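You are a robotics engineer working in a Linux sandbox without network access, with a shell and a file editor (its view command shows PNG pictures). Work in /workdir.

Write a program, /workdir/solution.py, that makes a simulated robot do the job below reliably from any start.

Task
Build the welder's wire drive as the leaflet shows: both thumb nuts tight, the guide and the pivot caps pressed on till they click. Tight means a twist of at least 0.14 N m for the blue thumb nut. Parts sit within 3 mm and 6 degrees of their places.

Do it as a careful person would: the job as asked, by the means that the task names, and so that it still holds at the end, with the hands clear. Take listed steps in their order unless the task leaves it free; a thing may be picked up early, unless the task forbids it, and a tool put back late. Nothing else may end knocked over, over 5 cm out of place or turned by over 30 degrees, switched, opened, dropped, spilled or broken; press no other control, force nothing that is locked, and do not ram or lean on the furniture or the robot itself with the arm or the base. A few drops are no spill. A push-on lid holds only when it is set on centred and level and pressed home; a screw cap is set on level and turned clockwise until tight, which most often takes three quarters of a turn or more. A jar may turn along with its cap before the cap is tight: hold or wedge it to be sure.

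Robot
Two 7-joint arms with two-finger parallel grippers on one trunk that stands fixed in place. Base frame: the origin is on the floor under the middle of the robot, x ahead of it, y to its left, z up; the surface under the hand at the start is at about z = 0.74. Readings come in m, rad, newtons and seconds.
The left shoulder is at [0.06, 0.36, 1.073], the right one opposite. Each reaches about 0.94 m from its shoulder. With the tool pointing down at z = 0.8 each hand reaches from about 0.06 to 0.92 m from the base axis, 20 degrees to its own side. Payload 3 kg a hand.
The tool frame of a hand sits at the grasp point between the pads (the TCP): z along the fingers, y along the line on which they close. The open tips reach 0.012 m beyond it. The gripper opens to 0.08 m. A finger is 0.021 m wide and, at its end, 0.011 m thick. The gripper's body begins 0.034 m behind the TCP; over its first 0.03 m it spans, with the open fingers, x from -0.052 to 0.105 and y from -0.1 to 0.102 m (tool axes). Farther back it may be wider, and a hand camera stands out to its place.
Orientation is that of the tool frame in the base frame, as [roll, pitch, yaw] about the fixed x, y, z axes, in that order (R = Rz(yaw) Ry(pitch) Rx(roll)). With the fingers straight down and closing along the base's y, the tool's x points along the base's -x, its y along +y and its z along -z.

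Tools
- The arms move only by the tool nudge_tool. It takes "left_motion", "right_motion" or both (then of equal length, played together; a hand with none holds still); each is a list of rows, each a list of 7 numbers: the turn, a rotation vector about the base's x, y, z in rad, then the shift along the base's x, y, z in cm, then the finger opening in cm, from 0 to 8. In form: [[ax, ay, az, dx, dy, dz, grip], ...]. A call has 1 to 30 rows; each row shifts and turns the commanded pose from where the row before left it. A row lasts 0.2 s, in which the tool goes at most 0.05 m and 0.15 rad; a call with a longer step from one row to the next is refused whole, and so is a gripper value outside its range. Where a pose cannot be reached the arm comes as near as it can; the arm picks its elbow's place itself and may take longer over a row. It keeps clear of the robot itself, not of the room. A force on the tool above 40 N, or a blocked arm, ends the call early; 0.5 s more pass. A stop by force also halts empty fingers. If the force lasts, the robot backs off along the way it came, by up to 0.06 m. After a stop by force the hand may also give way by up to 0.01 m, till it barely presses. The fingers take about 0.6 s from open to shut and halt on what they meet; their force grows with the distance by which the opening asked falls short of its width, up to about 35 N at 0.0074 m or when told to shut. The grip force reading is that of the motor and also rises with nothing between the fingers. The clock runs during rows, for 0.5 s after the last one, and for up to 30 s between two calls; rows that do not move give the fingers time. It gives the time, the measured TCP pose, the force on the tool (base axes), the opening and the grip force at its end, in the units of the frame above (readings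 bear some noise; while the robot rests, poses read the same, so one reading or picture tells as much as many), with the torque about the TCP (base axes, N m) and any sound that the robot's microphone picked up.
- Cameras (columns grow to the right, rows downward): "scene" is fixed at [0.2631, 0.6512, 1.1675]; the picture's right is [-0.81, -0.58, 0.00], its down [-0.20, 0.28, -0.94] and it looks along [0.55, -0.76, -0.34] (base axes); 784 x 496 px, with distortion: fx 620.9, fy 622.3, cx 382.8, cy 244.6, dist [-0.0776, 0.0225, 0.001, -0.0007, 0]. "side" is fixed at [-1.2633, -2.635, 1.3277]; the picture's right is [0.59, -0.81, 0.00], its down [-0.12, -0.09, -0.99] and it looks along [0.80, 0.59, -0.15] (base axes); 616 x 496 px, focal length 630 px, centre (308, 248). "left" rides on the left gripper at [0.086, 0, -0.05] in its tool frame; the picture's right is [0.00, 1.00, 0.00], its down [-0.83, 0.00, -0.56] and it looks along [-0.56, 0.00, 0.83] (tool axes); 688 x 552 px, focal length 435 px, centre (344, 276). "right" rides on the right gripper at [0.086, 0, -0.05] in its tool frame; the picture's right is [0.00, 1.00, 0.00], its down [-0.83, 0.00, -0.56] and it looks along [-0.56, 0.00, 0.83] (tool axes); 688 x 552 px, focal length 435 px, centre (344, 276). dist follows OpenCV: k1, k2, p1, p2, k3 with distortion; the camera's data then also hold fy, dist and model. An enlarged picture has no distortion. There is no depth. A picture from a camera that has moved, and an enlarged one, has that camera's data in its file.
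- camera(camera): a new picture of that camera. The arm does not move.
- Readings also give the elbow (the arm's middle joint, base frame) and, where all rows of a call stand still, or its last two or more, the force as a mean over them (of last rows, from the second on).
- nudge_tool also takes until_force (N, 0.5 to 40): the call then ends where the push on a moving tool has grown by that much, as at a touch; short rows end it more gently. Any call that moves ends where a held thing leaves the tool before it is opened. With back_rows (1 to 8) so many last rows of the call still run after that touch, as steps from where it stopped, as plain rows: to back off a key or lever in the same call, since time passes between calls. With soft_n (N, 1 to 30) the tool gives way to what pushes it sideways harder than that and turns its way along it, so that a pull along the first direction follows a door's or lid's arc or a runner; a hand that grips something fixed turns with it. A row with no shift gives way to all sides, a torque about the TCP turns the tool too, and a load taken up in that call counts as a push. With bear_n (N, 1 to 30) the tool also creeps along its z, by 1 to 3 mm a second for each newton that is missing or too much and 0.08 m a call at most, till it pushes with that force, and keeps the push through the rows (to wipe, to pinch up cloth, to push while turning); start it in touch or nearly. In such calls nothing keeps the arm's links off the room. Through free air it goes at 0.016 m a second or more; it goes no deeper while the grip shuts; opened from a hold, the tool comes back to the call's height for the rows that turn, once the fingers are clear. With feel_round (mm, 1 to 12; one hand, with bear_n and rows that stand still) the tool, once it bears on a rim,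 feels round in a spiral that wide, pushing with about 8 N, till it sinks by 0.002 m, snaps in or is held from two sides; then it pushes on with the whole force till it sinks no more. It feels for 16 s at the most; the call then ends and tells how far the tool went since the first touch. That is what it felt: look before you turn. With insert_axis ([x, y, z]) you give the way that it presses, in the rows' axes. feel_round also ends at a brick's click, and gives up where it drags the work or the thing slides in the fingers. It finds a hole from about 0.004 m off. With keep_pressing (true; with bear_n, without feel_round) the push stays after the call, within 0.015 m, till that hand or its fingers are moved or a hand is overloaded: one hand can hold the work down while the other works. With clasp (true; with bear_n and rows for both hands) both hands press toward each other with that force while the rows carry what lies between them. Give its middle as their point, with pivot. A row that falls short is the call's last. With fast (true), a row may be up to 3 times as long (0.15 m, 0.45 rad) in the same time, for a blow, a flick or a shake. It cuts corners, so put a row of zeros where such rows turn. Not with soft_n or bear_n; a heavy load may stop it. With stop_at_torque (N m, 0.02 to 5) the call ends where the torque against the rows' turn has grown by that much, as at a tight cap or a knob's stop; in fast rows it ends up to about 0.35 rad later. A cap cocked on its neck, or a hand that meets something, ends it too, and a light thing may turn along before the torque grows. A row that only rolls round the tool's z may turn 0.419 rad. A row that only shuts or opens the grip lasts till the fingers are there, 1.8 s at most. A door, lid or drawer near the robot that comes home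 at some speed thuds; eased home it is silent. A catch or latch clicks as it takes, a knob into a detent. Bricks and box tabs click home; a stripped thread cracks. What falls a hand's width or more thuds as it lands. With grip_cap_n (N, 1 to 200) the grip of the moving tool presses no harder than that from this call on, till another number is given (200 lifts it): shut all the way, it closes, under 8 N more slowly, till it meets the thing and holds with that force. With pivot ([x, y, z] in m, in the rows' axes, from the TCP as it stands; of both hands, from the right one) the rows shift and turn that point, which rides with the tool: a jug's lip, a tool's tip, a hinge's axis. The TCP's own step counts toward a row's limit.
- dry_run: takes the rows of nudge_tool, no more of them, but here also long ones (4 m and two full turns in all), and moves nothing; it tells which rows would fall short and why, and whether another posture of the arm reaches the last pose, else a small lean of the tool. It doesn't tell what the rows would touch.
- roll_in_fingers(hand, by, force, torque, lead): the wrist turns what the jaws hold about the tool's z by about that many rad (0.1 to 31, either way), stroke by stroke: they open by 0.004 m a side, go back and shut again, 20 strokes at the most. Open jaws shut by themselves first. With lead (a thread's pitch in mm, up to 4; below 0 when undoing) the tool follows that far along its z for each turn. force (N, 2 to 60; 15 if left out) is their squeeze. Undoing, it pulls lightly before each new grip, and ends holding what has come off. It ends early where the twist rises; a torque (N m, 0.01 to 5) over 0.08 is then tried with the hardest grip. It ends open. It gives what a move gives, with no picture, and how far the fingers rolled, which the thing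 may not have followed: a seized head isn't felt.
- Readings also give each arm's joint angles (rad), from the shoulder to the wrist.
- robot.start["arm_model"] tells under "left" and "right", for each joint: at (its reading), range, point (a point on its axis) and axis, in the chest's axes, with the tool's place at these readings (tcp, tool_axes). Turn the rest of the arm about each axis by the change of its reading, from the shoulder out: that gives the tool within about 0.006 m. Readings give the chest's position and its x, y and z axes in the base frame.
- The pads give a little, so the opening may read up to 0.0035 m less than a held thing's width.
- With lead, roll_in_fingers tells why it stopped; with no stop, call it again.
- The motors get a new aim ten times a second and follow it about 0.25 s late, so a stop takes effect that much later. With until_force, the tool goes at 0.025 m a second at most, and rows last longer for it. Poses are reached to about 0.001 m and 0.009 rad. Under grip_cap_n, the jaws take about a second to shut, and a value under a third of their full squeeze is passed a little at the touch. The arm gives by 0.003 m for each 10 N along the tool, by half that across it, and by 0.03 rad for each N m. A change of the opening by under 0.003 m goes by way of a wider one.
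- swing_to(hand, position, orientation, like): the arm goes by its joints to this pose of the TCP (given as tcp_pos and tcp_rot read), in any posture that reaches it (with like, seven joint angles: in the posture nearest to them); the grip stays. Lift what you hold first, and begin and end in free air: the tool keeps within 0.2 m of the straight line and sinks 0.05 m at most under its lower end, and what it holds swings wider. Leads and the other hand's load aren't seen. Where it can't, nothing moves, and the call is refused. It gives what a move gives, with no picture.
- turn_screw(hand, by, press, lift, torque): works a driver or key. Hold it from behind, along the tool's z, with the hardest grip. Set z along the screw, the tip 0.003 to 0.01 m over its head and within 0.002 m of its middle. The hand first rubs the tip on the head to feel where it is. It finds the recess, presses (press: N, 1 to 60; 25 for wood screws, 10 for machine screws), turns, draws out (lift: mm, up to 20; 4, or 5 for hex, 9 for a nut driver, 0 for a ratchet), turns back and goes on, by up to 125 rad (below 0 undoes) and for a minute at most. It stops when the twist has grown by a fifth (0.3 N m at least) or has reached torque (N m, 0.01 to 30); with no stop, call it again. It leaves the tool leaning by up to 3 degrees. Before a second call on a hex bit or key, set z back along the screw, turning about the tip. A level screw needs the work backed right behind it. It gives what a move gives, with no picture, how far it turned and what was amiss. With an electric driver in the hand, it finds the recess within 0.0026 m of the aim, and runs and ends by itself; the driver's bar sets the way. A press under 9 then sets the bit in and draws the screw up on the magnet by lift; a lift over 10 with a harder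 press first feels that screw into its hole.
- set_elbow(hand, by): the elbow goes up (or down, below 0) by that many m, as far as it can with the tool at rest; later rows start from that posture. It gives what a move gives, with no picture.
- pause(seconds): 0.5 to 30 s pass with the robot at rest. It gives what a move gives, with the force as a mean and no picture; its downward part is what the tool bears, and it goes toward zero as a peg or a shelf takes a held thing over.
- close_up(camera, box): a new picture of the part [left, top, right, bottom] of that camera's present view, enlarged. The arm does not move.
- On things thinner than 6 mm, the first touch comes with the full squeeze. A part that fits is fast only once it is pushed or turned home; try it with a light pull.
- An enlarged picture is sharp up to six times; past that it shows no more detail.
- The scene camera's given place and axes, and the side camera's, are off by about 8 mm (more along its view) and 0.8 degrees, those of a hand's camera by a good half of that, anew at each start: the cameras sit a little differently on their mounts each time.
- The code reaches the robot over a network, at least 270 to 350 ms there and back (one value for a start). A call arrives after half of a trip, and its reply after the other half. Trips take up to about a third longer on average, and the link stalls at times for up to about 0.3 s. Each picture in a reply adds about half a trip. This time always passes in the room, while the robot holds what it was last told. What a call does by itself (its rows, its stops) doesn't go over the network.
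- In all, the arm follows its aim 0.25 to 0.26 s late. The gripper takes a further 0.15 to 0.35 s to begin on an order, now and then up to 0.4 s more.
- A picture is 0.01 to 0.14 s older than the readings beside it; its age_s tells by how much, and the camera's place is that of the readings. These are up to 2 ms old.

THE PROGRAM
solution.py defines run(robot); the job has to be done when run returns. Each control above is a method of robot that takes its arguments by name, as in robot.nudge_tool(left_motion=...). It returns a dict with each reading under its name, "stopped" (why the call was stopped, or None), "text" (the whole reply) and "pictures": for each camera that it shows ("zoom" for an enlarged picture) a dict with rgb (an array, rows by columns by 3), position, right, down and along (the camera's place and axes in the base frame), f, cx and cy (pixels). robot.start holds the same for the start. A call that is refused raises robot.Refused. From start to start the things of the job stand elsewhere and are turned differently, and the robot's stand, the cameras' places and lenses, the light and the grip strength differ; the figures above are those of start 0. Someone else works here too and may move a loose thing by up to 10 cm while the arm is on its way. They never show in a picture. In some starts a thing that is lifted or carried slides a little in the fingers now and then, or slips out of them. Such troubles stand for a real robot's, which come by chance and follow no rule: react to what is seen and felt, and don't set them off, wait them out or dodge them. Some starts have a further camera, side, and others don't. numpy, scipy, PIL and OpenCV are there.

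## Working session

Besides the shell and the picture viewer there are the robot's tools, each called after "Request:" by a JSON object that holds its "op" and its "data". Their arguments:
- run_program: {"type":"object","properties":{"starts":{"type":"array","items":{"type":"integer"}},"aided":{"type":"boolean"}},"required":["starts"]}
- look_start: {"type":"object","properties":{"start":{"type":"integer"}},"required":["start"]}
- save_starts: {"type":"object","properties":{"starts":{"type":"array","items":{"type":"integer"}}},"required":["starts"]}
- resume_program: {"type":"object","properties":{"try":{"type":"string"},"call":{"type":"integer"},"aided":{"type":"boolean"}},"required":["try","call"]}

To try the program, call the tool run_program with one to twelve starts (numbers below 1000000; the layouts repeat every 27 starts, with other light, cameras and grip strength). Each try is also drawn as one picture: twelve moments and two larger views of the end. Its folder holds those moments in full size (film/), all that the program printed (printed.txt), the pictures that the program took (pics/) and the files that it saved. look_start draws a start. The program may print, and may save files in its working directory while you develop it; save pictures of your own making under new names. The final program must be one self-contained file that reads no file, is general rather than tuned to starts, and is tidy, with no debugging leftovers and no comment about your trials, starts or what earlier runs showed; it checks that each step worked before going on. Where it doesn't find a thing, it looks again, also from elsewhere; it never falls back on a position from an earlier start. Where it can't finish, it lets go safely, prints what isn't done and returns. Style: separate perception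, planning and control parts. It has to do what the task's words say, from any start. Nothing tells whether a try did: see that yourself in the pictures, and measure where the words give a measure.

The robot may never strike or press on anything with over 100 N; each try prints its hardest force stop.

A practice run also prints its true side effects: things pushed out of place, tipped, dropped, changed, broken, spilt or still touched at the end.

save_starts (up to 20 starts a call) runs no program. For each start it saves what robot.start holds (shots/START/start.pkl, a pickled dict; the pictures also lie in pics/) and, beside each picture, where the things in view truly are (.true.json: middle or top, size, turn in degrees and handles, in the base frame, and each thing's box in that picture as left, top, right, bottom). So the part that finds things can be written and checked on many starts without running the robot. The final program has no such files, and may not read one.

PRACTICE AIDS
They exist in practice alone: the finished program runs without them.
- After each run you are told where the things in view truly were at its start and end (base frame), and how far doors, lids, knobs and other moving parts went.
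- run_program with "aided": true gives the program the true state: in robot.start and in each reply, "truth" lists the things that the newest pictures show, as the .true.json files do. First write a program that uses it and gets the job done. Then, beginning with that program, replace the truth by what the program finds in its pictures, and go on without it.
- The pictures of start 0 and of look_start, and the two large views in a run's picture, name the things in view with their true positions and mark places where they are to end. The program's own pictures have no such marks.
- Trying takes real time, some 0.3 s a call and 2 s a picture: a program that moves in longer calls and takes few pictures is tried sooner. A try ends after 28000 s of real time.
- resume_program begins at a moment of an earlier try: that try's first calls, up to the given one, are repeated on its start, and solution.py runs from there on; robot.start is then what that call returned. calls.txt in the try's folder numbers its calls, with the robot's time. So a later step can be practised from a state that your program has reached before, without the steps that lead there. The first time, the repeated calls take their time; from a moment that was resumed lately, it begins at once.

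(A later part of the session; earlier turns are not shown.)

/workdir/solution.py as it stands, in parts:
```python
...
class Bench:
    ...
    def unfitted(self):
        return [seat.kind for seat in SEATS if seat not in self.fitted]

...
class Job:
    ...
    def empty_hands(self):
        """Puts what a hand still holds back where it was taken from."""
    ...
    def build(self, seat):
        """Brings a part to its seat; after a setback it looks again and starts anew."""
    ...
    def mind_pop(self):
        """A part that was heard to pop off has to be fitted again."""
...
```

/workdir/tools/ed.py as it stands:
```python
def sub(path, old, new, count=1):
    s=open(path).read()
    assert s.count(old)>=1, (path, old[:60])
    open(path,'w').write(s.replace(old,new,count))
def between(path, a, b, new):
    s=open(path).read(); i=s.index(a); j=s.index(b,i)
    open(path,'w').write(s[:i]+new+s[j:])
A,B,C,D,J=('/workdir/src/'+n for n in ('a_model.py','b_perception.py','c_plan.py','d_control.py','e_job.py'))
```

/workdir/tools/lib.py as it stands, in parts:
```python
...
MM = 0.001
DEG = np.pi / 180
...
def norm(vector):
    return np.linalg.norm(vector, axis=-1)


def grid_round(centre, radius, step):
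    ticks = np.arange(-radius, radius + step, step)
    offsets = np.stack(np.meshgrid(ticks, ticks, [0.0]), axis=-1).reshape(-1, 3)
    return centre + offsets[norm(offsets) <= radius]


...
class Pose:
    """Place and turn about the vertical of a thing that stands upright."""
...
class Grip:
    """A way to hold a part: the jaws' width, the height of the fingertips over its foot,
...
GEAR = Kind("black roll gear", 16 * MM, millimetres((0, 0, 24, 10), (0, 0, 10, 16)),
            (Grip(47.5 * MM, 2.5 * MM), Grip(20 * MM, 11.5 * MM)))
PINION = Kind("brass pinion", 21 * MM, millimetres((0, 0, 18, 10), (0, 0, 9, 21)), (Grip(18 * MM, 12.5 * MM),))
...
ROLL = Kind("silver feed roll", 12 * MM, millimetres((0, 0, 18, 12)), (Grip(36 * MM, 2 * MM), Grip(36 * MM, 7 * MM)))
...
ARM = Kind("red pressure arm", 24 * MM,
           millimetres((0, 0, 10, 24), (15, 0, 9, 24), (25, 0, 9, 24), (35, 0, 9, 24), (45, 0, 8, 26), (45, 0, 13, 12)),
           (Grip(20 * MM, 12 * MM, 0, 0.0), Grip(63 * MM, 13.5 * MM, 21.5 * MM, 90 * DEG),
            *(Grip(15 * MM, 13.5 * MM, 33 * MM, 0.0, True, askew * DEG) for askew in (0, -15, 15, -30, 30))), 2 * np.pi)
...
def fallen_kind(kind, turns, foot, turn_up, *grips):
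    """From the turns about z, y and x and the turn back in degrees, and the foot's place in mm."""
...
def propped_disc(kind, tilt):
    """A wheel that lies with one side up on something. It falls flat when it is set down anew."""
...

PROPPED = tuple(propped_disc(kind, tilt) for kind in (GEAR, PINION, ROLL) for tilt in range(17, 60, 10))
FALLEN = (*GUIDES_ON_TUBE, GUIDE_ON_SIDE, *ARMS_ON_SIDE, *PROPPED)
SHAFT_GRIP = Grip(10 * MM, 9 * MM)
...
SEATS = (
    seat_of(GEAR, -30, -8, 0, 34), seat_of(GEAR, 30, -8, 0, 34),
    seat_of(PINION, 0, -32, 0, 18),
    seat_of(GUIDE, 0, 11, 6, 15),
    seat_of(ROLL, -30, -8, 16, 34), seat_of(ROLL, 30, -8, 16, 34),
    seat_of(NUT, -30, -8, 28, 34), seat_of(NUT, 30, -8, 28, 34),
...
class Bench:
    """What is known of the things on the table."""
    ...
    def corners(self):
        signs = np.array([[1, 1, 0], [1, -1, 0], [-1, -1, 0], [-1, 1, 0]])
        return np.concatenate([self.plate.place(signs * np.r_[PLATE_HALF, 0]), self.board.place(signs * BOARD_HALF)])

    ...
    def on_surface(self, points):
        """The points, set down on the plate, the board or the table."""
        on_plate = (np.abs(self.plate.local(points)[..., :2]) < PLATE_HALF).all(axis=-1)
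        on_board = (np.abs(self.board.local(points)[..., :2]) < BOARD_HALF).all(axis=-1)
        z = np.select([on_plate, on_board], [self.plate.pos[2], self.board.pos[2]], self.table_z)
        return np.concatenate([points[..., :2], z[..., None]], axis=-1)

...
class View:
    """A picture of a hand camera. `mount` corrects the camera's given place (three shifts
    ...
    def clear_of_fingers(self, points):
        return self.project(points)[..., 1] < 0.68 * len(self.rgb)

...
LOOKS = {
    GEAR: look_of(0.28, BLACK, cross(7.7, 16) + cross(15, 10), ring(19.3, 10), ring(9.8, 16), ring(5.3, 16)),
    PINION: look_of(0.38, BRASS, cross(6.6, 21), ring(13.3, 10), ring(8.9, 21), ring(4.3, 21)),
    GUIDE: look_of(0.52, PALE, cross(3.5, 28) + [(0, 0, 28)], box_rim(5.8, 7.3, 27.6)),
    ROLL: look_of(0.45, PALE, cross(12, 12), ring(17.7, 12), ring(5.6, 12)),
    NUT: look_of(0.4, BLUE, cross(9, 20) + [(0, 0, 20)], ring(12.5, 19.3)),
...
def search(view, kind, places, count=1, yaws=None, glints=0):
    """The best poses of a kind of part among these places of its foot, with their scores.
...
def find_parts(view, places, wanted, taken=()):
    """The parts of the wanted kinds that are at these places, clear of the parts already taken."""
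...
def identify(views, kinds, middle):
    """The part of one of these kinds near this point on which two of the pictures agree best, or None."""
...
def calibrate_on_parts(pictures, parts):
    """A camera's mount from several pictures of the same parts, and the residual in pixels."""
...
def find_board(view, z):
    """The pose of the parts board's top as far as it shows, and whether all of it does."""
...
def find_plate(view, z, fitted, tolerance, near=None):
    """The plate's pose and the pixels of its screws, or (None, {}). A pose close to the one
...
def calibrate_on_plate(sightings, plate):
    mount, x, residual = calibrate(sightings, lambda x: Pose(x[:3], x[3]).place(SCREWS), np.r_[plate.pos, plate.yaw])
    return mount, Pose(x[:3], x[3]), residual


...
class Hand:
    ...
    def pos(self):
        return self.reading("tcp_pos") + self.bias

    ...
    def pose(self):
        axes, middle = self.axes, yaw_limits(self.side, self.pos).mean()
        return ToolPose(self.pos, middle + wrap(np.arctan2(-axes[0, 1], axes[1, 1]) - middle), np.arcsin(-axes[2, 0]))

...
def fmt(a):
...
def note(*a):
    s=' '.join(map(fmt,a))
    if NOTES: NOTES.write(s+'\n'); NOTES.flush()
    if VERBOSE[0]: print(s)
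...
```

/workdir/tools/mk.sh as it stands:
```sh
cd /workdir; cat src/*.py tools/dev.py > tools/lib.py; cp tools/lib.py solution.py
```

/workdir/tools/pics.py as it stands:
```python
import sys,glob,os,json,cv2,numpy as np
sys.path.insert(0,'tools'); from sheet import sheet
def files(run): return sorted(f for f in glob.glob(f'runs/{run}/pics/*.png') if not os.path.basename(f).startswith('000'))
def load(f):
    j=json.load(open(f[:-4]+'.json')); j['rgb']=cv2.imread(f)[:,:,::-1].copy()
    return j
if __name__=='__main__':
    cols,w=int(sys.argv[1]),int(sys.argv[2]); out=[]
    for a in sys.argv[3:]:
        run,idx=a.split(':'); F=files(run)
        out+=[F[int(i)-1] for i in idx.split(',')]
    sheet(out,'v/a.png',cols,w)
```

```bash
cd /workdir && python3 - <<'E'
import sys; sys.path.insert(0,'tools')
from ed import *
sub(A,'''PROPPED = tuple(propped_disc(kind, tilt) for kind in (GEAR, PINION, ROLL) for tilt in range(17, 60, 10))
''','''def propped_arm(spin, tilt):
    """An arm that stands with its boss up on something, or at a spin of 180 degrees with its roller."""
    axes = Rotation.from_euler("zy", (spin, tilt), degrees=True).as_matrix()
    foot = -axes @ [-10 if spin else 58, 0, 0]
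    ends = ((20, foot + axes @ [0, 0, 12]), (26, foot + axes @ [45, 0, 6]))
    grips = [Grip(width * MM, (z - 5) * MM, x * MM, 0.0) for width, (x, _, z) in ends]
    return fallen_kind(ARM, (spin, tilt, 0), foot, 0, *grips)


PROPPED = (*(propped_disc(kind, tilt) for kind in (GEAR, PINION, ROLL) for tilt in range(17, 60, 10)),
           *(propped_arm(spin, tilt) for spin in (0, 180) for tilt in (13, 19, 25)))
''')
E
sh tools/mk.sh; cp final/solution.py solution.py; head -40 tools/t_fall.py
cat > tools/t_parm.py <<'E'
import os,sys,time; os.environ['NO_NOTES']='1'; sys.path.insert(0,'tools')
from lib import *
from pics import files,load
run='036_start357'; F=files(run); P=[load(f) for f in F]
name={os.path.basename(f)[:3]:i for i,f in enumerate(F)}
z=0.786; sightings=[]
for p in P[:6]:
    seen,screws=find_plate(View(p),z,[],12*MM)
    if seen: sightings.append((p,screws)); plate=seen
mL,plate,res=calibrate_on_plate(sightings,plate); print(mL,res)
v=View(P[6]); board,_=find_board(v,0.76)
parts=find_parts(v,grid_round(board.pos,0.17,1.2*MM),[s.kind for s in SEATS])
mR,res=calibrate_on_parts(P[6:10],parts); print(mR,res)
board,_=find_board(View(P[6],mR),0.76)
bench=Bench(Pose(plate.pos+[-0.01,0,0],plate.yaw),board)
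pickle.dump((mL,mR,bench.plate.pos,bench.plate.yaw,board.pos,board.yaw),open('/tmp/c357.pkl','wb'))
AR=[k for k in LOOKS if k.standing is ARM]
places=bench.on_surface(grid_round(bench.corners().mean(axis=0),0.38,1.2*MM))
for n in ('431','440','451','459','511','519'):
    f=F[name[n]]; v=View(P[name[n]],mR if 'right' in f else mL); t=time.time()
    a=find_parts(v,places,[ARM]); b=find_parts(v,places[v.clear_of_fingers(places)],AR[1:])
    print(n,round(time.time()-t,1),[(fmt(p.kind),np.round(p.pose.pos*1000).tolist(),round(p.pose.yaw/DEG)) for p in a+b])
for ns in (('433','435','437'),('444','446','448')):
    views=[View(P[name[n]],mL) for n in ns]
    for zz in (0.74,0.76):
        t=time.time(); p=identify(views,AR,np.array([0.667,-0.053,zz])); print(ns,zz,round(time.time()-t,1),p and (fmt(p.kind),np.round(p.pose.pos*1000),round(p.pose.yaw/DEG)))
    for k in AR:
        print(fmt(k),[[(np.round(p.pos[:2]*1000).tolist(),round(p.yaw/DEG),round(s,2)) for p,s in search(v,k,grid_round(np.array([0.667,-0.053,0.74]),26*MM+norm(k.middle),0.8*MM))] for v in views])
E
python3 tools/t_parm.py
```

```text
import sys,os,re; os.environ['NO_NOTES']='1'; sys.path.insert(0,'/workdir/tools'); os.chdir('/workdir')
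from lib import *
from pics import files,load
def mounts(run):
    L=[l for l in open(f'runs/{run}/notes.txt') if l.startswith('calibrated')]
    out=[]
    for l in L:
        a=re.findall(r'\[([^]]*)\]',l); out.append(np.r_[np.array(a[0].split(),float)*MM,np.array(a[1].split(),float)*DEG])
    return dict(zip(('left','right'),out))
def sides(run): return [l.split()[2] for l in open(f'runs/{run}/notes.txt') if l.startswith('pic ')]
def view(run,i): return View(load(files(run)[i-1]),mounts(run)[sides(run)[i-1]])
NAMES={k:fmt(k) for k in LOOKS}
GS=[k for k in LOOKS if k.standing is GUIDE]; AS=[k for k in LOOKS if k.standing is ARM]
def tile(v,p,kind,pose,rad=0.03,S=380):
    uv=v.project(p); r=rad*v.scale(p); k=S/2/r; M=np.float32([[k,0,S/2-uv[0]*k],[0,k,S/2-uv[1]*k]])
    im=cv2.warpAffine(v.rgb,M,(S,S),flags=cv2.INTER_CUBIC)[:,:,::-1].copy()
    if pose:
        for q in v.project(pose.place(LOOKS[kind].outline[:,0])): cv2.circle(im,tuple(np.int32(M@np.r_[q,1])),1,(0,255,0),-1)
        cv2.putText(im,NAMES[kind],(5,20),0,0.7,(0,0,255),2)
    return im
def trial(run,idx,p,kinds,rad=0.03):
    out=[]
    for i in idx:
        v=view(run,i); res=[]
        for k in kinds:
            r=search(v,k,grid_round(np.array(p),0.03,0.8*MM))
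            if r: res.append((r[0][1],k,refine(v,k,r[0][0])))
        print(i,[(NAMES[k],round(s,2),np.round(q.pos[:2]*1000,1).tolist(),round(q.yaw/DEG)) for s,k,q in res])
        s,k,q=max(res,key=lambda r:r[0]-LOOKS[r[1]].least) if res else (0,None,None)
        out.append(tile(v,np.array(p)+0.012*UP,k,q,rad))
    return out
def save(out,cols=4):
    while len(out)%cols: out.append(out[0]*0)
    cv2.imwrite('v/a.png',np.vstack([np.hstack(out[k:k+cols]) for k in range(0,len(out),cols)]))
if __name__=='__main__':
    out=trial('015_start139',[39,41,43,44],[0.682,-0.002,0.76],GS,0.022)
    out+=trial('015_start147',[98,99,100,101],[0.637,-0.045,0.76],AS,0.045)
    save(out)
[ 0.    0.    0.   -0.01  0.   -0.01] 0.11272877287659355
[ 0.   -0.    0.01 -0.01  0.01  0.  ] 0.2014650325105265
431 1.4 [('arm', [670.0, -72.0, 760.0], 105), ('armF23', [660.0, -26.0, 740.0], 102)]
440 2.6 [('arm', [662.0, -32.0, 740.0], 290), ('armF22', [659.0, -21.0, 740.0], 109)]
451 1.8 [('arm', [807.0, 195.0, 786.0], 25), ('armF25', [803.0, 192.0, 786.0], 202)]
459 2.6 [('arm', [808.0, 173.0, 786.0], 25), ('armF24', [661.0, -26.0, 740.0], 101)]
511 1.3 [('arm', [667.0, -89.0, 760.0], 104)]
519 1.3 [('arm', [668.0, -81.0, 760.0], 104), ('armF24', [661.0, -29.0, 740.0], 101)]
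('433', '435', '437') 0.74 5.3 None
('433', '435', '437') 0.76 5.3 None
arm [[([670.0, -50.0], 94, np.float64(0.22))], [([683.0, -71.0], 107, np.float64(0.52))], [([666.0, -37.0], 295, np.float64(0.41))]]
armF3 [[([677.0, -42.0], 12, np.float64(0.29))], [([676.0, -57.0], 195, np.float64(0.28))], [([673.0, -63.0], 201, np.float64(0.25))]]
armF4 [[([663.0, -47.0], 196, np.float64(0.25))], [([686.0, -50.0], 26, np.float64(0.25))], [([670.0, -61.0], 208, np.float64(0.23))]]
armF5 [[([678.0, -47.0], 9, np.float64(0.27))], [([675.0, -57.0], 195, np.float64(0.27))], [([672.0, -62.0], 204, np.float64(0.24))]]
armF6 [[([663.0, -40.0], 185, np.float64(0.25))], [([687.0, -56.0], 26, np.float64(0.19))], [([671.0, -61.0], 196, np.float64(0.22))]]
armF22 [[([671.0, -85.0], 83, np.float64(0.14))], [([665.0, -23.0], 110, np.float64(0.43))], [([663.0, -29.0], 98, np.float64(0.35))]]
armF23 [[([670.0, -88.0], 88, np.float64(0.15))], [([667.0, -25.0], 106, np.float64(0.54))], [([664.0, -32.0], 104, np.float64(0.36))]]
armF24 [[([671.0, -91.0], 103, np.float64(0.15))], [([669.0, -29.0], 103, np.float64(0.55))], [([667.0, -38.0], 101, np.float64(0.47))]]
armF25 [[([676.0, -76.0], 284, np.float64(0.35))], [([685.0, -76.0], 293, np.float64(0.5))], [([666.0, -33.0], 87, np.float64(0.41))]]
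armF26 [[([676.0, -75.0], 285, np.float64(0.33))], [([683.0, -72.0], 294, np.float64(0.49))], [([666.0, -36.0], 91, np.float64(0.43))]]
armF27 [[([676.0, -72.0], 286, np.float64(0.25))], [([682.0, -68.0], 296, np.float64(0.45))], [([665.0, -39.0], 100, np.float64(0.49))]]
('444', '446', '448') 0.74 4.4 None
('444', '446', '448') 0.76 3.6 None
arm [[([669.0, -49.0], 109, np.float64(0.22))], [([686.0, -70.0], 112, np.float64(0.55))], [([666.0, -37.0], 295, np.float64(0.43))]]
armF3 [[([663.0, -49.0], 201, np.float64(0.28))], [([676.0, -57.0], 195, np.float64(0.31))], [([671.0, -62.0], 201, np.float64(0.27))]]
armF4 [[([663.0, -49.0], 196, np.float64(0.22))], [([686.0, -50.0], 26, np.float64(0.23))], [([679.0, -57.0], 21, np.float64(0.23))]]
armF5 [[([676.0, -47.0], 6, np.float64(0.29))], [([674.0, -52.0], 195, np.float64(0.29))], [([671.0, -61.0], 204, np.float64(0.25))]]
armF6 [[([661.0, -44.0], 194, np.float64(0.22))], [([674.0, -52.0], 196, np.float64(0.19))], [([670.0, -61.0], 196, np.float64(0.24))]]
armF22 [[], [([667.0, -24.0], 110, np.float64(0.32))], [([663.0, -29.0], 98, np.float64(0.36))]]
armF23 [[], [([666.0, -25.0], 106, np.float64(0.51))], [([663.0, -32.0], 98, np.float64(0.39))]]
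armF24 [[], [([669.0, -29.0], 103, np.float64(0.59))], [([666.0, -37.0], 101, np.float64(0.49))]]
armF25 [[([676.0, -76.0], 284, np.float64(0.38))], [([687.0, -75.0], 295, np.float64(0.54))], [([665.0, -34.0], 95, np.float64(0.41))]]
armF26 [[([675.0, -75.0], 285, np.float64(0.32))], [([685.0, -71.0], 296, np.float64(0.52))], [([665.0, -36.0], 93, np.float64(0.43))]]
armF27 [[([676.0, -72.0], 286, np.float64(0.22))], [([682.0, -68.0], 296, np.float64(0.48))], [([665.0, -39.0], 100, np.float64(0.5))]]
```

```bash
cd /workdir && sed -i 's/views=\[View(P\[name\[n\]\],mL) for n in ns\]/views=[View(P[name[n]],mR) for n in ns]/; s/round(s,2)) for p,s/round(float(s),2)) for p,s/; s/    for k in AR:/    for k in AR[:1]+AR[5:]:/' tools/t_parm.py && python3 tools/t_parm.py | tail -20
```

```text
511 1.7 [('arm', [667.0, -89.0, 760.0], 104)]
519 1.8 [('arm', [668.0, -81.0, 760.0], 104), ('armF24', [661.0, -29.0, 740.0], 101)]
('433', '435', '437') 0.74 4.8 ('armF24', array([661., -29., 740.]), 101)
('433', '435', '437') 0.76 5.1 None
arm [[([672.0, -74.0], 103, 0.35)], [([677.0, -72.0], 109, 0.52)], [([663.0, -32.0], 293, 0.4)]]
armF22 [[([670.0, -90.0], 77, 0.15)], [([659.0, -25.0], 110, 0.28)], [([659.0, -23.0], 106, 0.4)]]
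armF23 [[([669.0, -93.0], 73, 0.17)], [([656.0, -27.0], 108, 0.42)], [([660.0, -28.0], 104, 0.58)]]
armF24 [[([668.0, -96.0], 83, 0.18)], [([662.0, -29.0], 101, 0.68)], [([661.0, -29.0], 101, 0.75)]]
armF25 [[([666.0, -54.0], 107, 0.29)], [([679.0, -76.0], 295, 0.53)], [([661.0, -28.0], 105, 0.46)]]
armF26 [[([674.0, -80.0], 285, 0.24)], [([678.0, -74.0], 296, 0.53)], [([662.0, -30.0], 102, 0.5)]]
armF27 [[([673.0, -77.0], 284, 0.21)], [([674.0, -70.0], 296, 0.52)], [([662.0, -33.0], 100, 0.5)]]
('444', '446', '448') 0.74 4.0 ('armF24', array([661., -29., 740.]), 101)
('444', '446', '448') 0.76 3.2 None
arm [[([671.0, -73.0], 103, 0.38)], [([677.0, -71.0], 109, 0.51)], [([663.0, -32.0], 286, 0.41)]]
armF22 [[], [([663.0, -28.0], 98, 0.23)], [([661.0, -23.0], 98, 0.41)]]
armF23 [[], [([656.0, -27.0], 108, 0.41)], [([660.0, -28.0], 104, 0.62)]]
armF24 [[], [([662.0, -29.0], 101, 0.72)], [([661.0, -29.0], 101, 0.75)]]
armF25 [[([666.0, -54.0], 107, 0.31)], [([678.0, -76.0], 293, 0.5)], [([661.0, -28.0], 105, 0.5)]]
armF26 [[([674.0, -80.0], 285, 0.21)], [([678.0, -73.0], 296, 0.55)], [([662.0, -30.0], 102, 0.51)]]
armF27 [[([672.0, -77.0], 284, 0.23)], [([675.0, -70.0], 296, 0.54)], [([662.0, -33.0], 100, 0.5)]]
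```

```bash
cd /workdir && cat tools/drops.py | head -40; ls runs | cut -d_ -f1 | uniq -c | tail -22 | tr '\n' ' '; for r in 020 021 022 023 024 025 026 027 028 034 035; do echo "$r drops: $(cat runs/${r}_*/notes.txt 2>/dev/null | grep -c '^play.*held thing left')"; done | tr '\n' ';'; cat runs/02[0-8]_*/notes.txt runs/03[45]_*/notes.txt | awk '/^PLAN/{k=$2} /^play.*held thing left/{c[k]++} END{for(k in c) print k,c[k]}'
```

```text
# dev only: the hand opens by itself at a random point of a carry, to exercise the recovery
_carry=Job.carry; RNG=[None]; DROPPED={}; DROP_P=0.75
def _dropping_carry(self,hand,goal):
    if RNG[0] is None: RNG[0]=np.random.default_rng(int(self.bench.plate.pos[0]*1e6))
    rng=RNG[0]; key=len(self.bench.fitted); hold=hand.hold
    to_seat=hold.part_at(goal).pos[2]>self.bench.plate.pos[2]-2*MM
    if key in DROPPED or not to_seat or hold.kind.fall: return _carry(self,hand,goal)
    DROPPED[key]=1
    if rng.random()>DROP_P: return _carry(self,hand,goal)
    path=plan_carry(hand.side,self.bench,hold,hand.pose,goal)
    rows=hand.rows_through([(path[0],15*MM)]+[(p,25*MM) for p in path[1:]])[:28]
    pos=hand.aim_pos+np.cumsum([r[1] for r in rows],axis=0)
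    k=int(rng.integers(1,len(rows)))
    if DROP_MODE=='edge':
        out=np.abs(self.bench.board.local(pos)[:,:2]).max(axis=1)>BOARD_HALF
        k=max(0,int(out.argmax())-1-int(rng.integers(0,2)))
    rows=(rows+STILL*4)[:k+4][:30]
    motion=[[*map(float,t),*map(float,100*s),float(100*(hold.grip.opening if i>=k else 0))] for i,(t,s) in enumerate(rows)]
    hand.reply=self.robot.nudge_tool(**{f'{hand.side}_motion':motion}); hand.opening_asked=hold.grip.opening
    hand.aim_pos,hand.aim_axes=hand.pos,hand.axes; hand.hold=None
    note('DROPTEST',hold.kind,pos[min(k+1,len(pos)-1)]/MM,'pic',NPIC[0])
    raise Setback('let fall')
Job.carry=_dropping_carry
DROP_MODE='any'
     12 015       6 016       3 017       3 018       4 019      10 020      12 021       4 022       4 023       1 024      12 025       1 026      12 027      12 028       1 029       3 030       4 031       3 032       1 033      12 034      12 035      12 036 020 drops: 1;021 drops: 1;022 drops: 1;023 drops: 0;024 drops: 0;025 drops: 11;026 drops: 0;027 drops: 2;028 drops: 8;034 drops: 0;035 drops: 3;roll 2
pinion 2
cap 2
arm 11
gear 10
```

```bash
cd /workdir && cat > tools/drops2.py <<'E'
import builtins
def print(*a):
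    if not str(a[0]).startswith(('Setback','Not done')): builtins.print(*a)
GONE=set()
Bench.unfitted=lambda self:[s.kind for s in SEATS if s not in self.fitted and s not in GONE]
def _build_all(self):
    bench=self.bench
    for seat in SEATS:
        if any((seat.x,seat.y)==(g.x,g.y) for g in GONE): continue
        try: self.build(seat); self.mind_pop()
        except Setback as s:
            print('FAIL',seat,'pic',NPIC[0],[fmt(p.kind) for p in bench.loose if p.kind.standing is seat.kind]); note('FAIL',seat,bench)
            with suppress(Setback): self.empty_hands()
            GONE.add(seat)
            mine=sorted([p for p in bench.loose if p.kind.standing is seat.kind],key=lambda p:p.pose.pos[1])
            while len(mine)>bench.unfitted().count(seat.kind): bench.loose.remove(mine.pop())
Job.build_all=_build_all
DROP_P=0.9
E
sh tools/mk.sh && cat tools/drops.py tools/drops2.py >> solution.py && NO_NOTES=1 python3 -c "import solution" && rm -rf __pycache__
```

```text
(no output)
```

Request:
{"op": "run_program", "data": {"starts": [301,302,303,304,305,306,307,308,309,310,311,312]}}

```text
start 301: the program ran to its end; ended at 3381 s after 1060 calls; force stops 0; side effects: none; picture: runs/037_start301/film.png
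truly, at the start (base frame, m): drive plate middle [0.688, 0.294, 0.787], turned -170.0 degrees; brass pinion middle [0.673, -0.015, 0.77], turned 150.0 degrees; black roll gear middle [0.686, 0.042, 0.768], turned -104.0 degrees; silver feed roll middle [0.639, -0.127, 0.766], turned -104.0 degrees; red pressure arm middle [0.855, -0.01, 0.773], turned -104.0 degrees; black roll gear middle [0.764, 0.022, 0.768], turned -104.0 degrees; silver feed roll middle [0.759, -0.146, 0.766], turned -8.0 degrees; red pressure arm middle [0.829, -0.116, 0.773], turned -104.0 degrees; blue thumb nut middle [0.718, -0.059, 0.77], turned -104.0 degrees; yellow pivot cap middle [0.823, -0.198, 0.767], turned 172.0 degrees; blue thumb nut middle [0.696, -0.095, 0.77], turned -15.0 degrees; yellow pivot cap middle [0.756, -0.031, 0.767], turned 159.0 degrees; white wire guide middle [0.804, -0.029, 0.774], turned -104.0 degrees; drive parts board middle [0.748, -0.061, 0.75], turned -104.0 degrees
truly, at the end (base frame, m): drive plate middle [0.688, 0.294, 0.787], turned -170.0 degrees; brass pinion middle [0.677, 0.354, 0.796], turned 155.0 degrees; black roll gear middle [0.652, 0.326, 0.794], turned -138.0 degrees; silver feed roll middle [0.711, 0.336, 0.808], turned 176.0 degrees; red pressure arm middle [0.856, -0.01, 0.773], turned -104.0 degrees; black roll gear middle [0.711, 0.336, 0.794], turned -124.0 degrees; silver feed roll middle [0.718, 0.216, 0.746], turned -9.0 degrees; red pressure arm middle [0.737, 0.307, 0.815], turned -169.0 degrees; blue thumb nut middle [0.711, 0.336, 0.824], turned -170.0 degrees; yellow pivot cap middle [0.823, -0.198, 0.767], turned 172.0 degrees; blue thumb nut middle [0.696, -0.095, 0.77], turned -15.0 degrees; yellow pivot cap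 middle [0.761, 0.312, 0.833], turned 58.0 degrees; white wire guide middle [0.684, 0.312, 0.806], turned -170.0 degrees
FAIL silver feed roll at (30, -8) mm on the plate pic 200 []
FAIL red pressure arm at (75, 24) mm on the plate pic 231 ['arm']

start 302: the program ran to its end; ended at 2679 s after 1101 calls; force stops 0; side effects: none; picture: runs/037_start302/film.png
truly, at the start (base frame, m): drive plate middle [0.709, 0.244, 0.787], turned -88.0 degrees; brass pinion middle [0.649, -0.067, 0.77], turned 103.0 degrees; black roll gear middle [0.706, 0.039, 0.768], turned -119.0 degrees; silver feed roll middle [0.618, -0.112, 0.766], turned -119.0 degrees; red pressure arm middle [0.857, -0.054, 0.773], turned -119.0 degrees; black roll gear middle [0.776, 0.001, 0.768], turned -119.0 degrees; silver feed roll middle [0.679, -0.146, 0.766], turned -119.0 degrees; red pressure arm middle [0.804, -0.15, 0.773], turned -119.0 degrees; blue thumb nut middle [0.683, -0.015, 0.77], turned -70.0 degrees; yellow pivot cap middle [0.752, -0.142, 0.767], turned -119.0 degrees; blue thumb nut middle [0.712, -0.108, 0.77], turned -141.0 degrees; yellow pivot cap middle [0.716, -0.061, 0.767], turned 48.0 degrees; white wire guide middle [0.835, -0.003, 0.774], turned 2.0 degrees; drive parts board middle [0.74, -0.076, 0.75], turned -119.0 degrees
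truly, at the end (base frame, m): drive plate middle [0.709, 0.244, 0.787], turned -88.0 degrees; brass pinion middle [0.648, 0.241, 0.796], turned -39.0 degrees; black roll gear middle [0.67, 0.272, 0.794], turned -113.0 degrees; silver feed roll middle [0.67, 0.272, 0.808], turned -149.0 degrees; red pressure arm middle [0.712, 0.082, 0.766], turned 97.0 degrees; black roll gear middle [0.673, 0.212, 0.794], turned -112.0 degrees; silver feed roll middle [0.673, 0.212, 0.808], turned -128.0 degrees; red pressure arm middle [0.702, 0.294, 0.815], turned -87.0 degrees; blue thumb nut middle [0.68, 0.223, 0.826], turned -48.0 degrees; yellow pivot cap middle [0.752, -0.142, 0.767], turned -119.0 degrees; blue thumb nut middle [0.67, 0.272, 0.824], turned -164.0 degrees; yellow pivot cap middle [0.701, 0.318, 0.833], turned 48.0 degrees; white wire guide middle [0.69, 0.243, 0.806], turned -87.0 degrees
FAIL blue thumb nut at (30, -8) mm on the plate pic 268 []
FAIL red pressure arm at (75, 24) mm on the plate pic 446 []

start 303: the program ran to its end; ended at 2382 s after 942 calls; force stops 0; side effects: none; picture: runs/037_start303/film.png
truly, at the start (base frame, m): drive plate middle [0.785, 0.165, 0.787], turned -154.0 degrees; brass pinion middle [0.627, -0.205, 0.77], turned 5.0 degrees; black roll gear middle [0.623, -0.089, 0.768], turned 155.0 degrees; silver feed roll middle [0.667, -0.267, 0.766], turned 103.0 degrees; red pressure arm middle [0.812, -0.053, 0.773], turned 14.0 degrees; black roll gear middle [0.72, -0.113, 0.768], turned 177.0 degrees; silver feed roll middle [0.719, -0.264, 0.766], turned -83.0 degrees; red pressure arm middle [0.844, -0.234, 0.773], turned 110.0 degrees; blue thumb nut middle [0.793, -0.258, 0.77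], turned 100.0 degrees; yellow pivot cap middle [0.711, -0.203, 0.767], turned -112.0 degrees; blue thumb nut middle [0.756, -0.173, 0.77], turned -83.0 degrees; yellow pivot cap middle [0.796, -0.173, 0.767], turned -81.0 degrees; white wire guide middle [0.772, -0.1, 0.774], turned 44.0 degrees; drive parts board middle [0.728, -0.172, 0.75], turned -83.0 degrees
truly, at the end (base frame, m): drive plate middle [0.772, 0.167, 0.787], turned -155.0 degrees; brass pinion middle [0.735, 0.209, 0.804], turned 157.0 degrees; black roll gear middle [0.821, 0.116, 0.748], turned 155.0 degrees; silver feed roll middle [0.667, -0.267, 0.766], turned 103.0 degrees; red pressure arm middle [0.817, 0.193, 0.815], turned -155.0 degrees; black roll gear middle [0.784, 0.214, 0.794], turned 174.0 degrees; silver feed roll middle [0.784, 0.214, 0.808], turned -83.0 degrees; red pressure arm middle [0.844, -0.234, 0.773], turned 110.0 degrees; blue thumb nut middle [0.793, -0.258, 0.77], turned 100.0 degrees; yellow pivot cap middle [0.82, 0.219, 0.795], turned -12.0 degrees; blue thumb nut middle [0.784, 0.214, 0.824], turned -152.0 degrees; yellow pivot cap middle [0.838, 0.203, 0.833], turned -78.0 degrees; white wire guide middle [0.764, 0.184, 0.806], turned 24.0 degrees; drive parts board middle [0.728, -0.172, 0.75], turned -83.0 degrees
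FAIL black roll gear at (30, -8) mm on the plate pic 150 []
FAIL brass pinion at (0, -32) mm on the plate pic 198 []
FAIL red pressure arm at (75, 24) mm on the plate pic 261 ['armF25']

start 304: the program ran to its end; ended at 2879 s after 1171 calls; force stops 0; side effects: none; picture: runs/037_start304/film.png
truly, at the start (base frame, m): drive plate middle [0.759, 0.238, 0.787], turned 63.0 degrees; brass pinion middle [0.647, -0.113, 0.77], turned 151.0 degrees; black roll gear middle [0.669, -0.046, 0.768], turned -105.0 degrees; silver feed roll middle [0.604, -0.229, 0.766], turned 5.0 degrees; red pressure arm middle [0.837, -0.101, 0.773], turned -105.0 degrees; black roll gear middle [0.746, -0.067, 0.768], turned -105.0 degrees; silver feed roll middle [0.686, -0.232, 0.766], turned -105.0 degrees; red pressure arm middle [0.809, -0.207, 0.773], turned -105.0 degrees; blue thumb nut middle [0.706, -0.13, 0.77], turned 40.0 degrees; yellow pivot cap middle [0.74, -0.177, 0.767], turned 28.0 degrees; blue thumb nut middle [0.767, -0.132, 0.77], turned 126.0 degrees; yellow pivot cap middle [0.732, -0.266, 0.767], turned 123.0 degrees; white wire guide middle [0.667, -0.176, 0.774], turned -29.0 degrees; drive parts board middle [0.729, -0.15, 0.75], turned -105.0 degrees
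truly, at the end (base frame, m): drive plate middle [0.759, 0.238, 0.787], turned 63.0 degrees; brass pinion middle [0.813, 0.21, 0.796], turned 151.0 degrees; black roll gear middle [0.778, 0.194, 0.794], turned -75.0 degrees; silver feed roll middle [0.778, 0.194, 0.808], turned 5.0 degrees; red pressure arm middle [0.734, 0.09, 0.761], turned -109.0 degrees; black roll gear middle [0.805, 0.248, 0.794], turned 6.0 degrees; silver feed roll middle [0.742, 0.106, 0.746], turned 46.0 degrees; red pressure arm middle [0.739, 0.19, 0.815], turned 63.0 degrees; blue thumb nut middle [0.778, 0.194, 0.824], turned -33.0 degrees; yellow pivot cap middle [0.729, 0.169, 0.833], turned 28.0 degrees; blue thumb nut middle [0.759, 0.138, 0.801], turned 134.0 degrees; yellow pivot cap middle [0.732, -0.266, 0.767], turned 123.0 degrees; white wire guide middle [0.775, 0.229, 0.806], turned 63.0 degrees; drive parts board middle [0.729, -0.15, 0.75], turned -105.0 degrees
FAIL silver feed roll at (30, -8) mm on the plate pic 219 []
FAIL red pressure arm at (75, 24) mm on the plate pic 476 []

start 305: the program ran to its end; ended at 2990 s after 1209 calls; force stops 0; side effects: none; picture: runs/037_start305/film.png
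truly, at the start (base frame, m): drive plate middle [0.771, 0.165, 0.787], turned -139.0 degrees; brass pinion middle [0.632, -0.127, 0.77], turned -102.0 degrees; black roll gear middle [0.656, -0.04, 0.768], turned -102.0 degrees; silver feed roll middle [0.614, -0.21, 0.766], turned -102.0 degrees; red pressure arm middle [0.739, -0.029, 0.773], turned 167.0 degrees; black roll gear middle [0.717, -0.087, 0.768], turned 105.0 degrees; silver feed roll middle [0.682, -0.225, 0.766], turned -102.0 degrees; red pressure arm middle [0.828, -0.153, 0.773], turned -90.0 degrees; blue thumb nut middle [0.691, -0.139, 0.77], turned -102.0 degrees; yellow pivot cap middle [0.751, -0.201, 0.767], turned -102.0 degrees; blue thumb nut middle [0.796, -0.237, 0.77], turned -89.0 degrees; yellow pivot cap middle [0.74, -0.248, 0.767], turned -102.0 degrees; white wire guide middle [0.841, -0.078, 0.774], turned -132.0 degrees; drive parts board middle [0.721, -0.141, 0.75], turned -102.0 degrees
truly, at the end (base frame, m): drive plate middle [0.772, 0.166, 0.787], turned -139.0 degrees; brass pinion middle [0.726, 0.199, 0.812], turned -101.0 degrees; black roll gear middle [0.77, 0.214, 0.794], turned -101.0 degrees; silver feed roll middle [0.77, 0.214, 0.808], turned -103.0 degrees; red pressure arm middle [0.754, 0.038, 0.752], turned -169.0 degrees; black roll gear middle [0.725, 0.175, 0.794], turned 109.0 degrees; silver feed roll middle [0.703, 0.14, 0.804], turned -125.0 degrees; red pressure arm middle [0.807, 0.203, 0.815], turned -138.0 degrees; blue thumb nut middle [0.77, 0.214, 0.824], turned -114.0 degrees; yellow pivot cap middle [0.751, -0.201, 0.767], turned -102.0 degrees; blue thumb nut middle [0.796, -0.237, 0.77], turned -89.0 degrees; yellow pivot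 cap middle [0.825, 0.219, 0.833], turned -101.0 degrees; white wire guide middle [0.841, -0.078, 0.774], turned -132.0 degrees; drive parts board middle [0.721, -0.141, 0.75], turned -102.0 degrees
FAIL brass pinion at (0, -32) mm on the plate pic 98 []
FAIL white wire guide at (0, 11) mm on the plate pic 215 []
FAIL silver feed roll at (30, -8) mm on the plate pic 269 []
FAIL red pressure arm at (75, 24) mm on the plate pic 493 []

start 306: the program ran to its end; ended at 1119 s after 489 calls; force stops 0; side effects: none; picture: runs/037_start306/film.png
truly, at the start (base frame, m): drive plate middle [0.654, 0.286, 0.787], turned -78.0 degrees; brass pinion middle [0.608, 0.005, 0.77], turned -53.0 degrees; black roll gear middle [0.6, 0.092, 0.768], turned -102.0 degrees; silver feed roll middle [0.624, -0.095, 0.766], turned -87.0 degrees; red pressure arm middle [0.797, 0.081, 0.773], turned -87.0 degrees; black roll gear middle [0.699, 0.084, 0.768], turned -87.0 degrees; silver feed roll middle [0.684, -0.101, 0.766], turned 10.0 degrees; red pressure arm middle [0.799, -0.067, 0.773], turned 96.0 degrees; blue thumb nut middle [0.694, 0.024, 0.77], turned 10.0 degrees; yellow pivot cap middle [0.724, -0.036, 0.767], turned -170.0 degrees; blue thumb nut middle [0.782, 0.005, 0.77], turned -38.0 degrees; yellow pivot cap middle [0.757, -0.098, 0.767], turned -87.0 degrees; white wire guide middle [0.735, 0.035, 0.774], turned -63.0 degrees; drive parts board middle [0.709, -0.001, 0.75], turned -87.0 degrees
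truly, at the end (base frame, m): drive plate middle [0.654, 0.286, 0.787], turned -78.0 degrees; brass pinion middle [0.594, 0.274, 0.796], turned -55.0 degrees; black roll gear middle [0.611, 0.308, 0.794], turned -103.0 degrees; silver feed roll middle [0.611, 0.308, 0.808], turned -124.0 degrees; red pressure arm middle [0.639, 0.335, 0.815], turned -77.0 degrees; black roll gear middle [0.632, 0.14, 0.759], turned -50.0 degrees; silver feed roll middle [0.684, -0.101, 0.766], turned 10.0 degrees; red pressure arm middle [0.66, 0.236, 0.815], turned 100.0 degrees; blue thumb nut middle [0.611, 0.308, 0.824], turned -75.0 degrees; yellow pivot cap middle [0.72, 0.192, 0.747], turned -161.0 degrees; blue thumb nut middle [0.782, 0.005, 0.77], turned -38.0 degrees; yellow pivot cap middle [0.633, 0.359, 0.833], turned -86.0 degrees; white wire guide middle [0.636, 0.283, 0.806], turned -78.0 degrees
FAIL black roll gear at (30, -8) mm on the plate pic 69 []
FAIL yellow pivot cap at (75, 24) mm on the plate pic 183 ['cap']

start 307: the program ran to its end; ended at 1754 s after 716 calls; force stops 0; side effects: none; picture: runs/037_start307/film.png
truly, at the start (base frame, m): drive plate middle [0.772, 0.313, 0.787], turned -151.0 degrees; brass pinion middle [0.667, -0.096, 0.77], turned 153.0 degrees; black roll gear middle [0.653, 0.01, 0.768], turned -77.0 degrees; silver feed roll middle [0.688, -0.161, 0.766], turned -77.0 degrees; red pressure arm middle [0.828, 0.042, 0.773], turned -77.0 degrees; black roll gear middle [0.731, 0.028, 0.768], turned -77.0 degrees; silver feed roll middle [0.805, -0.149, 0.766], turned 129.0 degrees; red pressure arm middle [0.853, -0.065, 0.773], turned -77.0 degrees; blue thumb nut middle [0.789, -0.081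, 0.77], turned -168.0 degrees; yellow pivot cap middle [0.781, 0.058, 0.767], turned -43.0 degrees; blue thumb nut middle [0.783, -0.025, 0.77], turned -69.0 degrees; yellow pivot cap middle [0.876, -0.129, 0.767], turned 34.0 degrees; white wire guide middle [0.735, -0.101, 0.774], turned -5.0 degrees; drive parts board middle [0.755, -0.053, 0.75], turned -77.0 degrees
truly, at the end (base frame, m): drive plate middle [0.771, 0.313, 0.787], turned -151.0 degrees; brass pinion middle [0.572, 0.2, 0.758], turned 8.0 degrees; black roll gear middle [0.726, 0.331, 0.794], turned -76.0 degrees; silver feed roll middle [0.726, 0.331, 0.808], turned -73.0 degrees; red pressure arm middle [0.805, 0.35, 0.799], turned -102.0 degrees; black roll gear middle [0.778, 0.36, 0.794], turned -77.0 degrees; silver feed roll middle [0.778, 0.361, 0.808], turned 128.0 degrees; red pressure arm middle [0.724, 0.292, 0.815], turned 28.0 degrees; blue thumb nut middle [0.779, 0.36, 0.824], turned 124.0 degrees; yellow pivot cap middle [0.703, 0.281, 0.833], turned -43.0 degrees; blue thumb nut middle [0.726, 0.331, 0.824], turned -131.0 degrees; white wire guide middle [0.762, 0.329, 0.806], turned 29.0 degrees
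FAIL brass pinion at (0, -32) mm on the plate pic 95 []
FAIL red pressure arm at (-75, 24) mm on the plate pic 262 ['arm']

start 308: the program ran to its end; ended at 2816 s after 987 calls; force stops 0; side effects: none; picture: runs/037_start308/film.png
truly, at the start (base frame, m): drive plate middle [0.668, 0.254, 0.787], turned -94.0 degrees; brass pinion middle [0.617, -0.09, 0.77], turned 34.0 degrees; black roll gear middle [0.639, 0.024, 0.768], turned -94.0 degrees; silver feed roll middle [0.64, -0.165, 0.766], turned 43.0 degrees; red pressure arm middle [0.821, 0.021, 0.773], turned 77.0 degrees; black roll gear middle [0.715, 0.033, 0.768], turned -121.0 degrees; silver feed roll middle [0.69, -0.107, 0.766], turned 55.0 degrees; red pressure arm middle [0.807, -0.107, 0.773], turned -94.0 degrees; blue thumb nut middle [0.701, -0.048, 0.77], turned -93.0 degrees; yellow pivot cap middle [0.819, -0.175, 0.767], turned -162.0 degrees; blue thumb nut middle [0.745, -0.073, 0.77], turned -94.0 degrees; yellow pivot cap middle [0.772, -0.012, 0.767], turned -6.0 degrees; white wire guide middle [0.651, -0.043, 0.774], turned 23.0 degrees; drive parts board middle [0.718, -0.066, 0.75], turned -94.0 degrees
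truly, at the end (base frame, m): drive plate middle [0.67, 0.254, 0.787], turned -95.0 degrees; brass pinion middle [0.609, 0.259, 0.796], turned 34.0 degrees; black roll gear middle [0.636, 0.287, 0.794], turned -98.0 degrees; silver feed roll middle [0.635, 0.287, 0.808], turned 42.0 degrees; red pressure arm middle [0.656, 0.083, 0.765], turned 89.0 degrees; black roll gear middle [0.692, 0.124, 0.748], turned 138.0 degrees; silver feed roll middle [0.685, -0.101, 0.766], turned 55.0 degrees; red pressure arm middle [0.668, 0.306, 0.815], turned -97.0 degrees; blue thumb nut middle [0.635, 0.288, 0.824], turned -53.0 degrees; yellow pivot cap middle [0.819, -0.175, 0.767], turned -162.0 degrees; blue thumb nut middle [0.745, -0.073, 0.77], turned -94.0 degrees; yellow pivot cap middle [0.671, 0.33, 0.833], turned -6.0 degrees; white wire guide middle [0.651, 0.256, 0.806], turned -96.0 degrees
FAIL black roll gear at (30, -8) mm on the plate pic 114 []
FAIL red pressure arm at (75, 24) mm on the plate pic 392 []

start 309: the program ran to its end; ended at 2697 s after 931 calls; force stops 0; side effects: none; picture: runs/037_start309/film.png
truly, at the start (base frame, m): drive plate middle [0.682, 0.294, 0.787], turned -28.0 degrees; brass pinion middle [0.621, -0.033, 0.77], turned -104.0 degrees; black roll gear middle [0.641, 0.061, 0.768], turned 32.0 degrees; silver feed roll middle [0.61, -0.129, 0.766], turned -47.0 degrees; red pressure arm middle [0.817, 0.003, 0.773], turned -104.0 degrees; black roll gear middle [0.725, 0.035, 0.768], turned -104.0 degrees; silver feed roll middle [0.669, -0.132, 0.766], turned -104.0 degrees; red pressure arm middle [0.791, -0.104, 0.773], turned -104.0 degrees; blue thumb nut middle [0.699, -0.022, 0.77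], turned 108.0 degrees; yellow pivot cap middle [0.738, -0.109, 0.767], turned -104.0 degrees; blue thumb nut middle [0.76, -0.168, 0.77], turned 78.0 degrees; yellow pivot cap middle [0.761, -0.055, 0.767], turned -136.0 degrees; white wire guide middle [0.689, -0.079, 0.774], turned -143.0 degrees; drive parts board middle [0.71, -0.049, 0.75], turned -104.0 degrees
truly, at the end (base frame, m): drive plate middle [0.682, 0.294, 0.787], turned -28.0 degrees; brass pinion middle [0.653, 0.24, 0.796], turned -104.0 degrees; black roll gear middle [0.633, 0.147, 0.752], turned -113.0 degrees; silver feed roll middle [0.61, -0.129, 0.766], turned -47.0 degrees; red pressure arm middle [0.724, 0.265, 0.815], turned 151.0 degrees; black roll gear middle [0.596, 0.138, 0.748], turned 25.0 degrees; silver feed roll middle [0.669, -0.132, 0.766], turned -104.0 degrees; red pressure arm middle [0.635, 0.314, 0.815], turned -28.0 degrees; blue thumb nut middle [0.698, -0.022, 0.77], turned 108.0 degrees; yellow pivot cap middle [0.745, 0.254, 0.833], turned -104.0 degrees; blue thumb nut middle [0.76, -0.168, 0.77], turned 78.0 degrees; yellow pivot cap middle [0.614, 0.325, 0.833], turned -137.0 degrees; white wire guide middle [0.673, 0.277, 0.806], turned 152.0 degrees
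FAIL black roll gear at (-30, -8) mm on the plate pic 214 []
FAIL black roll gear at (30, -8) mm on the plate pic 304 []

start 310: the program ran to its end; ended at 4544 s after 1913 calls; force stops 0; side effects: none; picture: runs/037_start310/film.png
truly, at the start (base frame, m): drive plate middle [0.733, 0.184, 0.787], turned 52.0 degrees; brass pinion middle [0.694, -0.221, 0.77], turned -59.0 degrees; black roll gear middle [0.659, -0.083, 0.768], turned -75.0 degrees; silver feed roll middle [0.806, -0.13, 0.766], turned -167.0 degrees; red pressure arm middle [0.818, -0.042, 0.773], turned 14.0 degrees; black roll gear middle [0.736, -0.062, 0.768], turned -75.0 degrees; silver feed roll middle [0.768, -0.234, 0.766], turned -75.0 degrees; red pressure arm middle [0.861, -0.151, 0.773], turned -75.0 degrees; blue thumb nut middle [0.739, -0.175, 0.77], turned 108.0 degrees; yellow pivot cap middle [0.791, -0.18, 0.767], turned 24.0 degrees; blue thumb nut middle [0.816, -0.223, 0.77], turned 108.0 degrees; yellow pivot cap middle [0.886, -0.214, 0.767], turned 131.0 degrees; white wire guide middle [0.688, -0.145, 0.774], turned 160.0 degrees; drive parts board middle [0.764, -0.142, 0.75], turned -75.0 degrees
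truly, at the end (base frame, m): drive plate middle [0.733, 0.184, 0.787], turned 52.0 degrees; brass pinion middle [0.781, 0.146, 0.796], turned -60.0 degrees; black roll gear middle [0.78, 0.184, 0.794], turned 11.0 degrees; silver feed roll middle [0.743, 0.137, 0.808], turned -167.0 degrees; red pressure arm middle [0.642, 0.027, 0.752], turned -128.0 degrees; black roll gear middle [0.743, 0.137, 0.794], turned -74.0 degrees; silver feed roll middle [0.78, 0.184, 0.808], turned -85.0 degrees; red pressure arm middle [0.861, -0.151, 0.773], turned -75.0 degrees; blue thumb nut middle [0.683, 0.04, 0.752], turned 130.0 degrees; yellow pivot cap middle [0.791, -0.18, 0.767], turned 24.0 degrees; blue thumb nut middle [0.78, 0.184, 0.824], turned 104.0 degrees; yellow pivot cap middle [0.886, -0.214, 0.767], turned 131.0 degrees; white wire guide middle [0.825, 0.026, 0.75], turned -3.0 degrees
FAIL white wire guide at (0, 11) mm on the plate pic 91 ['guideF0']
FAIL blue thumb nut at (-30, -8) mm on the plate pic 207 ['nut']
FAIL red pressure arm at (-75, 24) mm on the plate pic 763 []
FAIL red pressure arm at (75, 24) mm on the plate pic 815 ['arm']

start 311: the program ran to its end; ended at 2697 s after 958 calls; force stops 0; side effects: none; picture: runs/037_start311/film.png
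truly, at the start (base frame, m): drive plate middle [0.727, 0.303, 0.787], turned 99.0 degrees; brass pinion middle [0.674, -0.004, 0.77], turned 173.0 degrees; black roll gear middle [0.68, 0.077, 0.768], turned -118.0 degrees; silver feed roll middle [0.593, -0.075, 0.766], turned -118.0 degrees; red pressure arm middle [0.852, -0.02, 0.773], turned -117.0 degrees; black roll gear middle [0.782, 0.035, 0.768], turned -148.0 degrees; silver feed roll middle [0.655, -0.108, 0.766], turned -118.0 degrees; red pressure arm middle [0.794, -0.093, 0.773], turned -43.0 degrees; blue thumb nut middle [0.669, -0.063, 0.77], turned 71.0 degrees; yellow pivot cap middle [0.718, -0.098, 0.767], turned -47.0 degrees; blue thumb nut middle [0.737, -0.056, 0.77], turned -118.0 degrees; yellow pivot cap middle [0.732, -0.008, 0.767], turned 102.0 degrees; white wire guide middle [0.756, -0.178, 0.774], turned -49.0 degrees; drive parts board middle [0.715, -0.038, 0.75], turned -118.0 degrees
truly, at the end (base frame, m): drive plate middle [0.727, 0.303, 0.787], turned 99.0 degrees; brass pinion middle [0.787, 0.313, 0.796], turned 173.0 degrees; black roll gear middle [0.759, 0.339, 0.794], turned -112.0 degrees; silver feed roll middle [0.768, 0.28, 0.808], turned -118.0 degrees; red pressure arm middle [0.723, 0.354, 0.815], turned -82.0 degrees; black roll gear middle [0.768, 0.28, 0.794], turned -146.0 degrees; silver feed roll middle [0.759, 0.339, 0.808], turned -99.0 degrees; red pressure arm middle [0.741, 0.254, 0.815], turned 97.0 degrees; blue thumb nut middle [0.768, 0.28, 0.824], turned -8.0 degrees; yellow pivot cap middle [0.744, 0.23, 0.833], turned -47.0 degrees; blue thumb nut middle [0.759, 0.339, 0.824], turned -149.0 degrees; yellow pivot cap middle [0.679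, 0.267, 0.747], turned 77.0 degrees; white wire guide middle [0.745, 0.306, 0.806], turned 99.0 degrees
FAIL yellow pivot cap at (75, 24) mm on the plate pic 337 ['cap']

start 312: the program ran to its end; ended at 2615 s after 1091 calls; force stops 0; side effects: none; picture: runs/037_start312/film.png
truly, at the start (base frame, m): drive plate middle [0.738, 0.274, 0.787], turned -20.0 degrees; brass pinion middle [0.644, -0.162, 0.77], turned -120.0 degrees; black roll gear middle [0.648, -0.073, 0.768], turned -64.0 degrees; silver feed roll middle [0.641, -0.223, 0.766], turned -29.0 degrees; red pressure arm middle [0.848, -0.126, 0.773], turned 51.0 degrees; black roll gear middle [0.743, -0.088, 0.768], turned -94.0 degrees; silver feed roll middle [0.711, -0.247, 0.766], turned -141.0 degrees; red pressure arm middle [0.832, -0.213, 0.773], turned -94.0 degrees; blue thumb nut middle [0.734, -0.157, 0.77], turned -115.0 degrees; yellow pivot cap middle [0.767, -0.271, 0.767], turned 162.0 degrees; blue thumb nut middle [0.782, -0.188, 0.77], turned 164.0 degrees; yellow pivot cap middle [0.642, -0.27, 0.767], turned 75.0 degrees; white wire guide middle [0.792, -0.131, 0.774], turned -94.0 degrees; drive parts board middle [0.743, -0.173, 0.75], turned -94.0 degrees
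truly, at the end (base frame, m): drive plate middle [0.737, 0.273, 0.787], turned -21.0 degrees; brass pinion middle [0.707, 0.172, 0.753], turned -165.0 degrees; black roll gear middle [0.752, 0.228, 0.794], turned -3.0 degrees; silver feed roll middle [0.752, 0.228, 0.808], turned -9.0 degrees; red pressure arm middle [0.848, -0.126, 0.773], turned 51.0 degrees; black roll gear middle [0.696, 0.249, 0.794], turned -94.0 degrees; silver feed roll middle [0.696, 0.249, 0.808], turned -104.0 degrees; red pressure arm middle [0.688, 0.287, 0.815], turned -19.0 degrees; blue thumb nut middle [0.696, 0.249, 0.824], turned 168.0 degrees; yellow pivot cap middle [0.767, -0.271, 0.767], turned 162.0 degrees; blue thumb nut middle [0.752, 0.228, 0.824], turned -135.0 degrees; yellow pivot cap middle [0.642, -0.27, 0.767], turned 75.0 degrees; white wire guide middle [0.731, 0.256, 0.806], turned 159.0 degrees; drive parts board middle [0.743, -0.173, 0.75], turned -94.0 degrees; drive leaflet middle [1.022, 0.022, 0.873], turned -86.0 degrees
FAIL brass pinion at (0, -32) mm on the plate pic 168 []
FAIL red pressure arm at (75, 24) mm on the plate pic 404 []
FAIL yellow pivot cap at (-75, 24) mm on the plate pic 404 ['cap', 'cap']
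```

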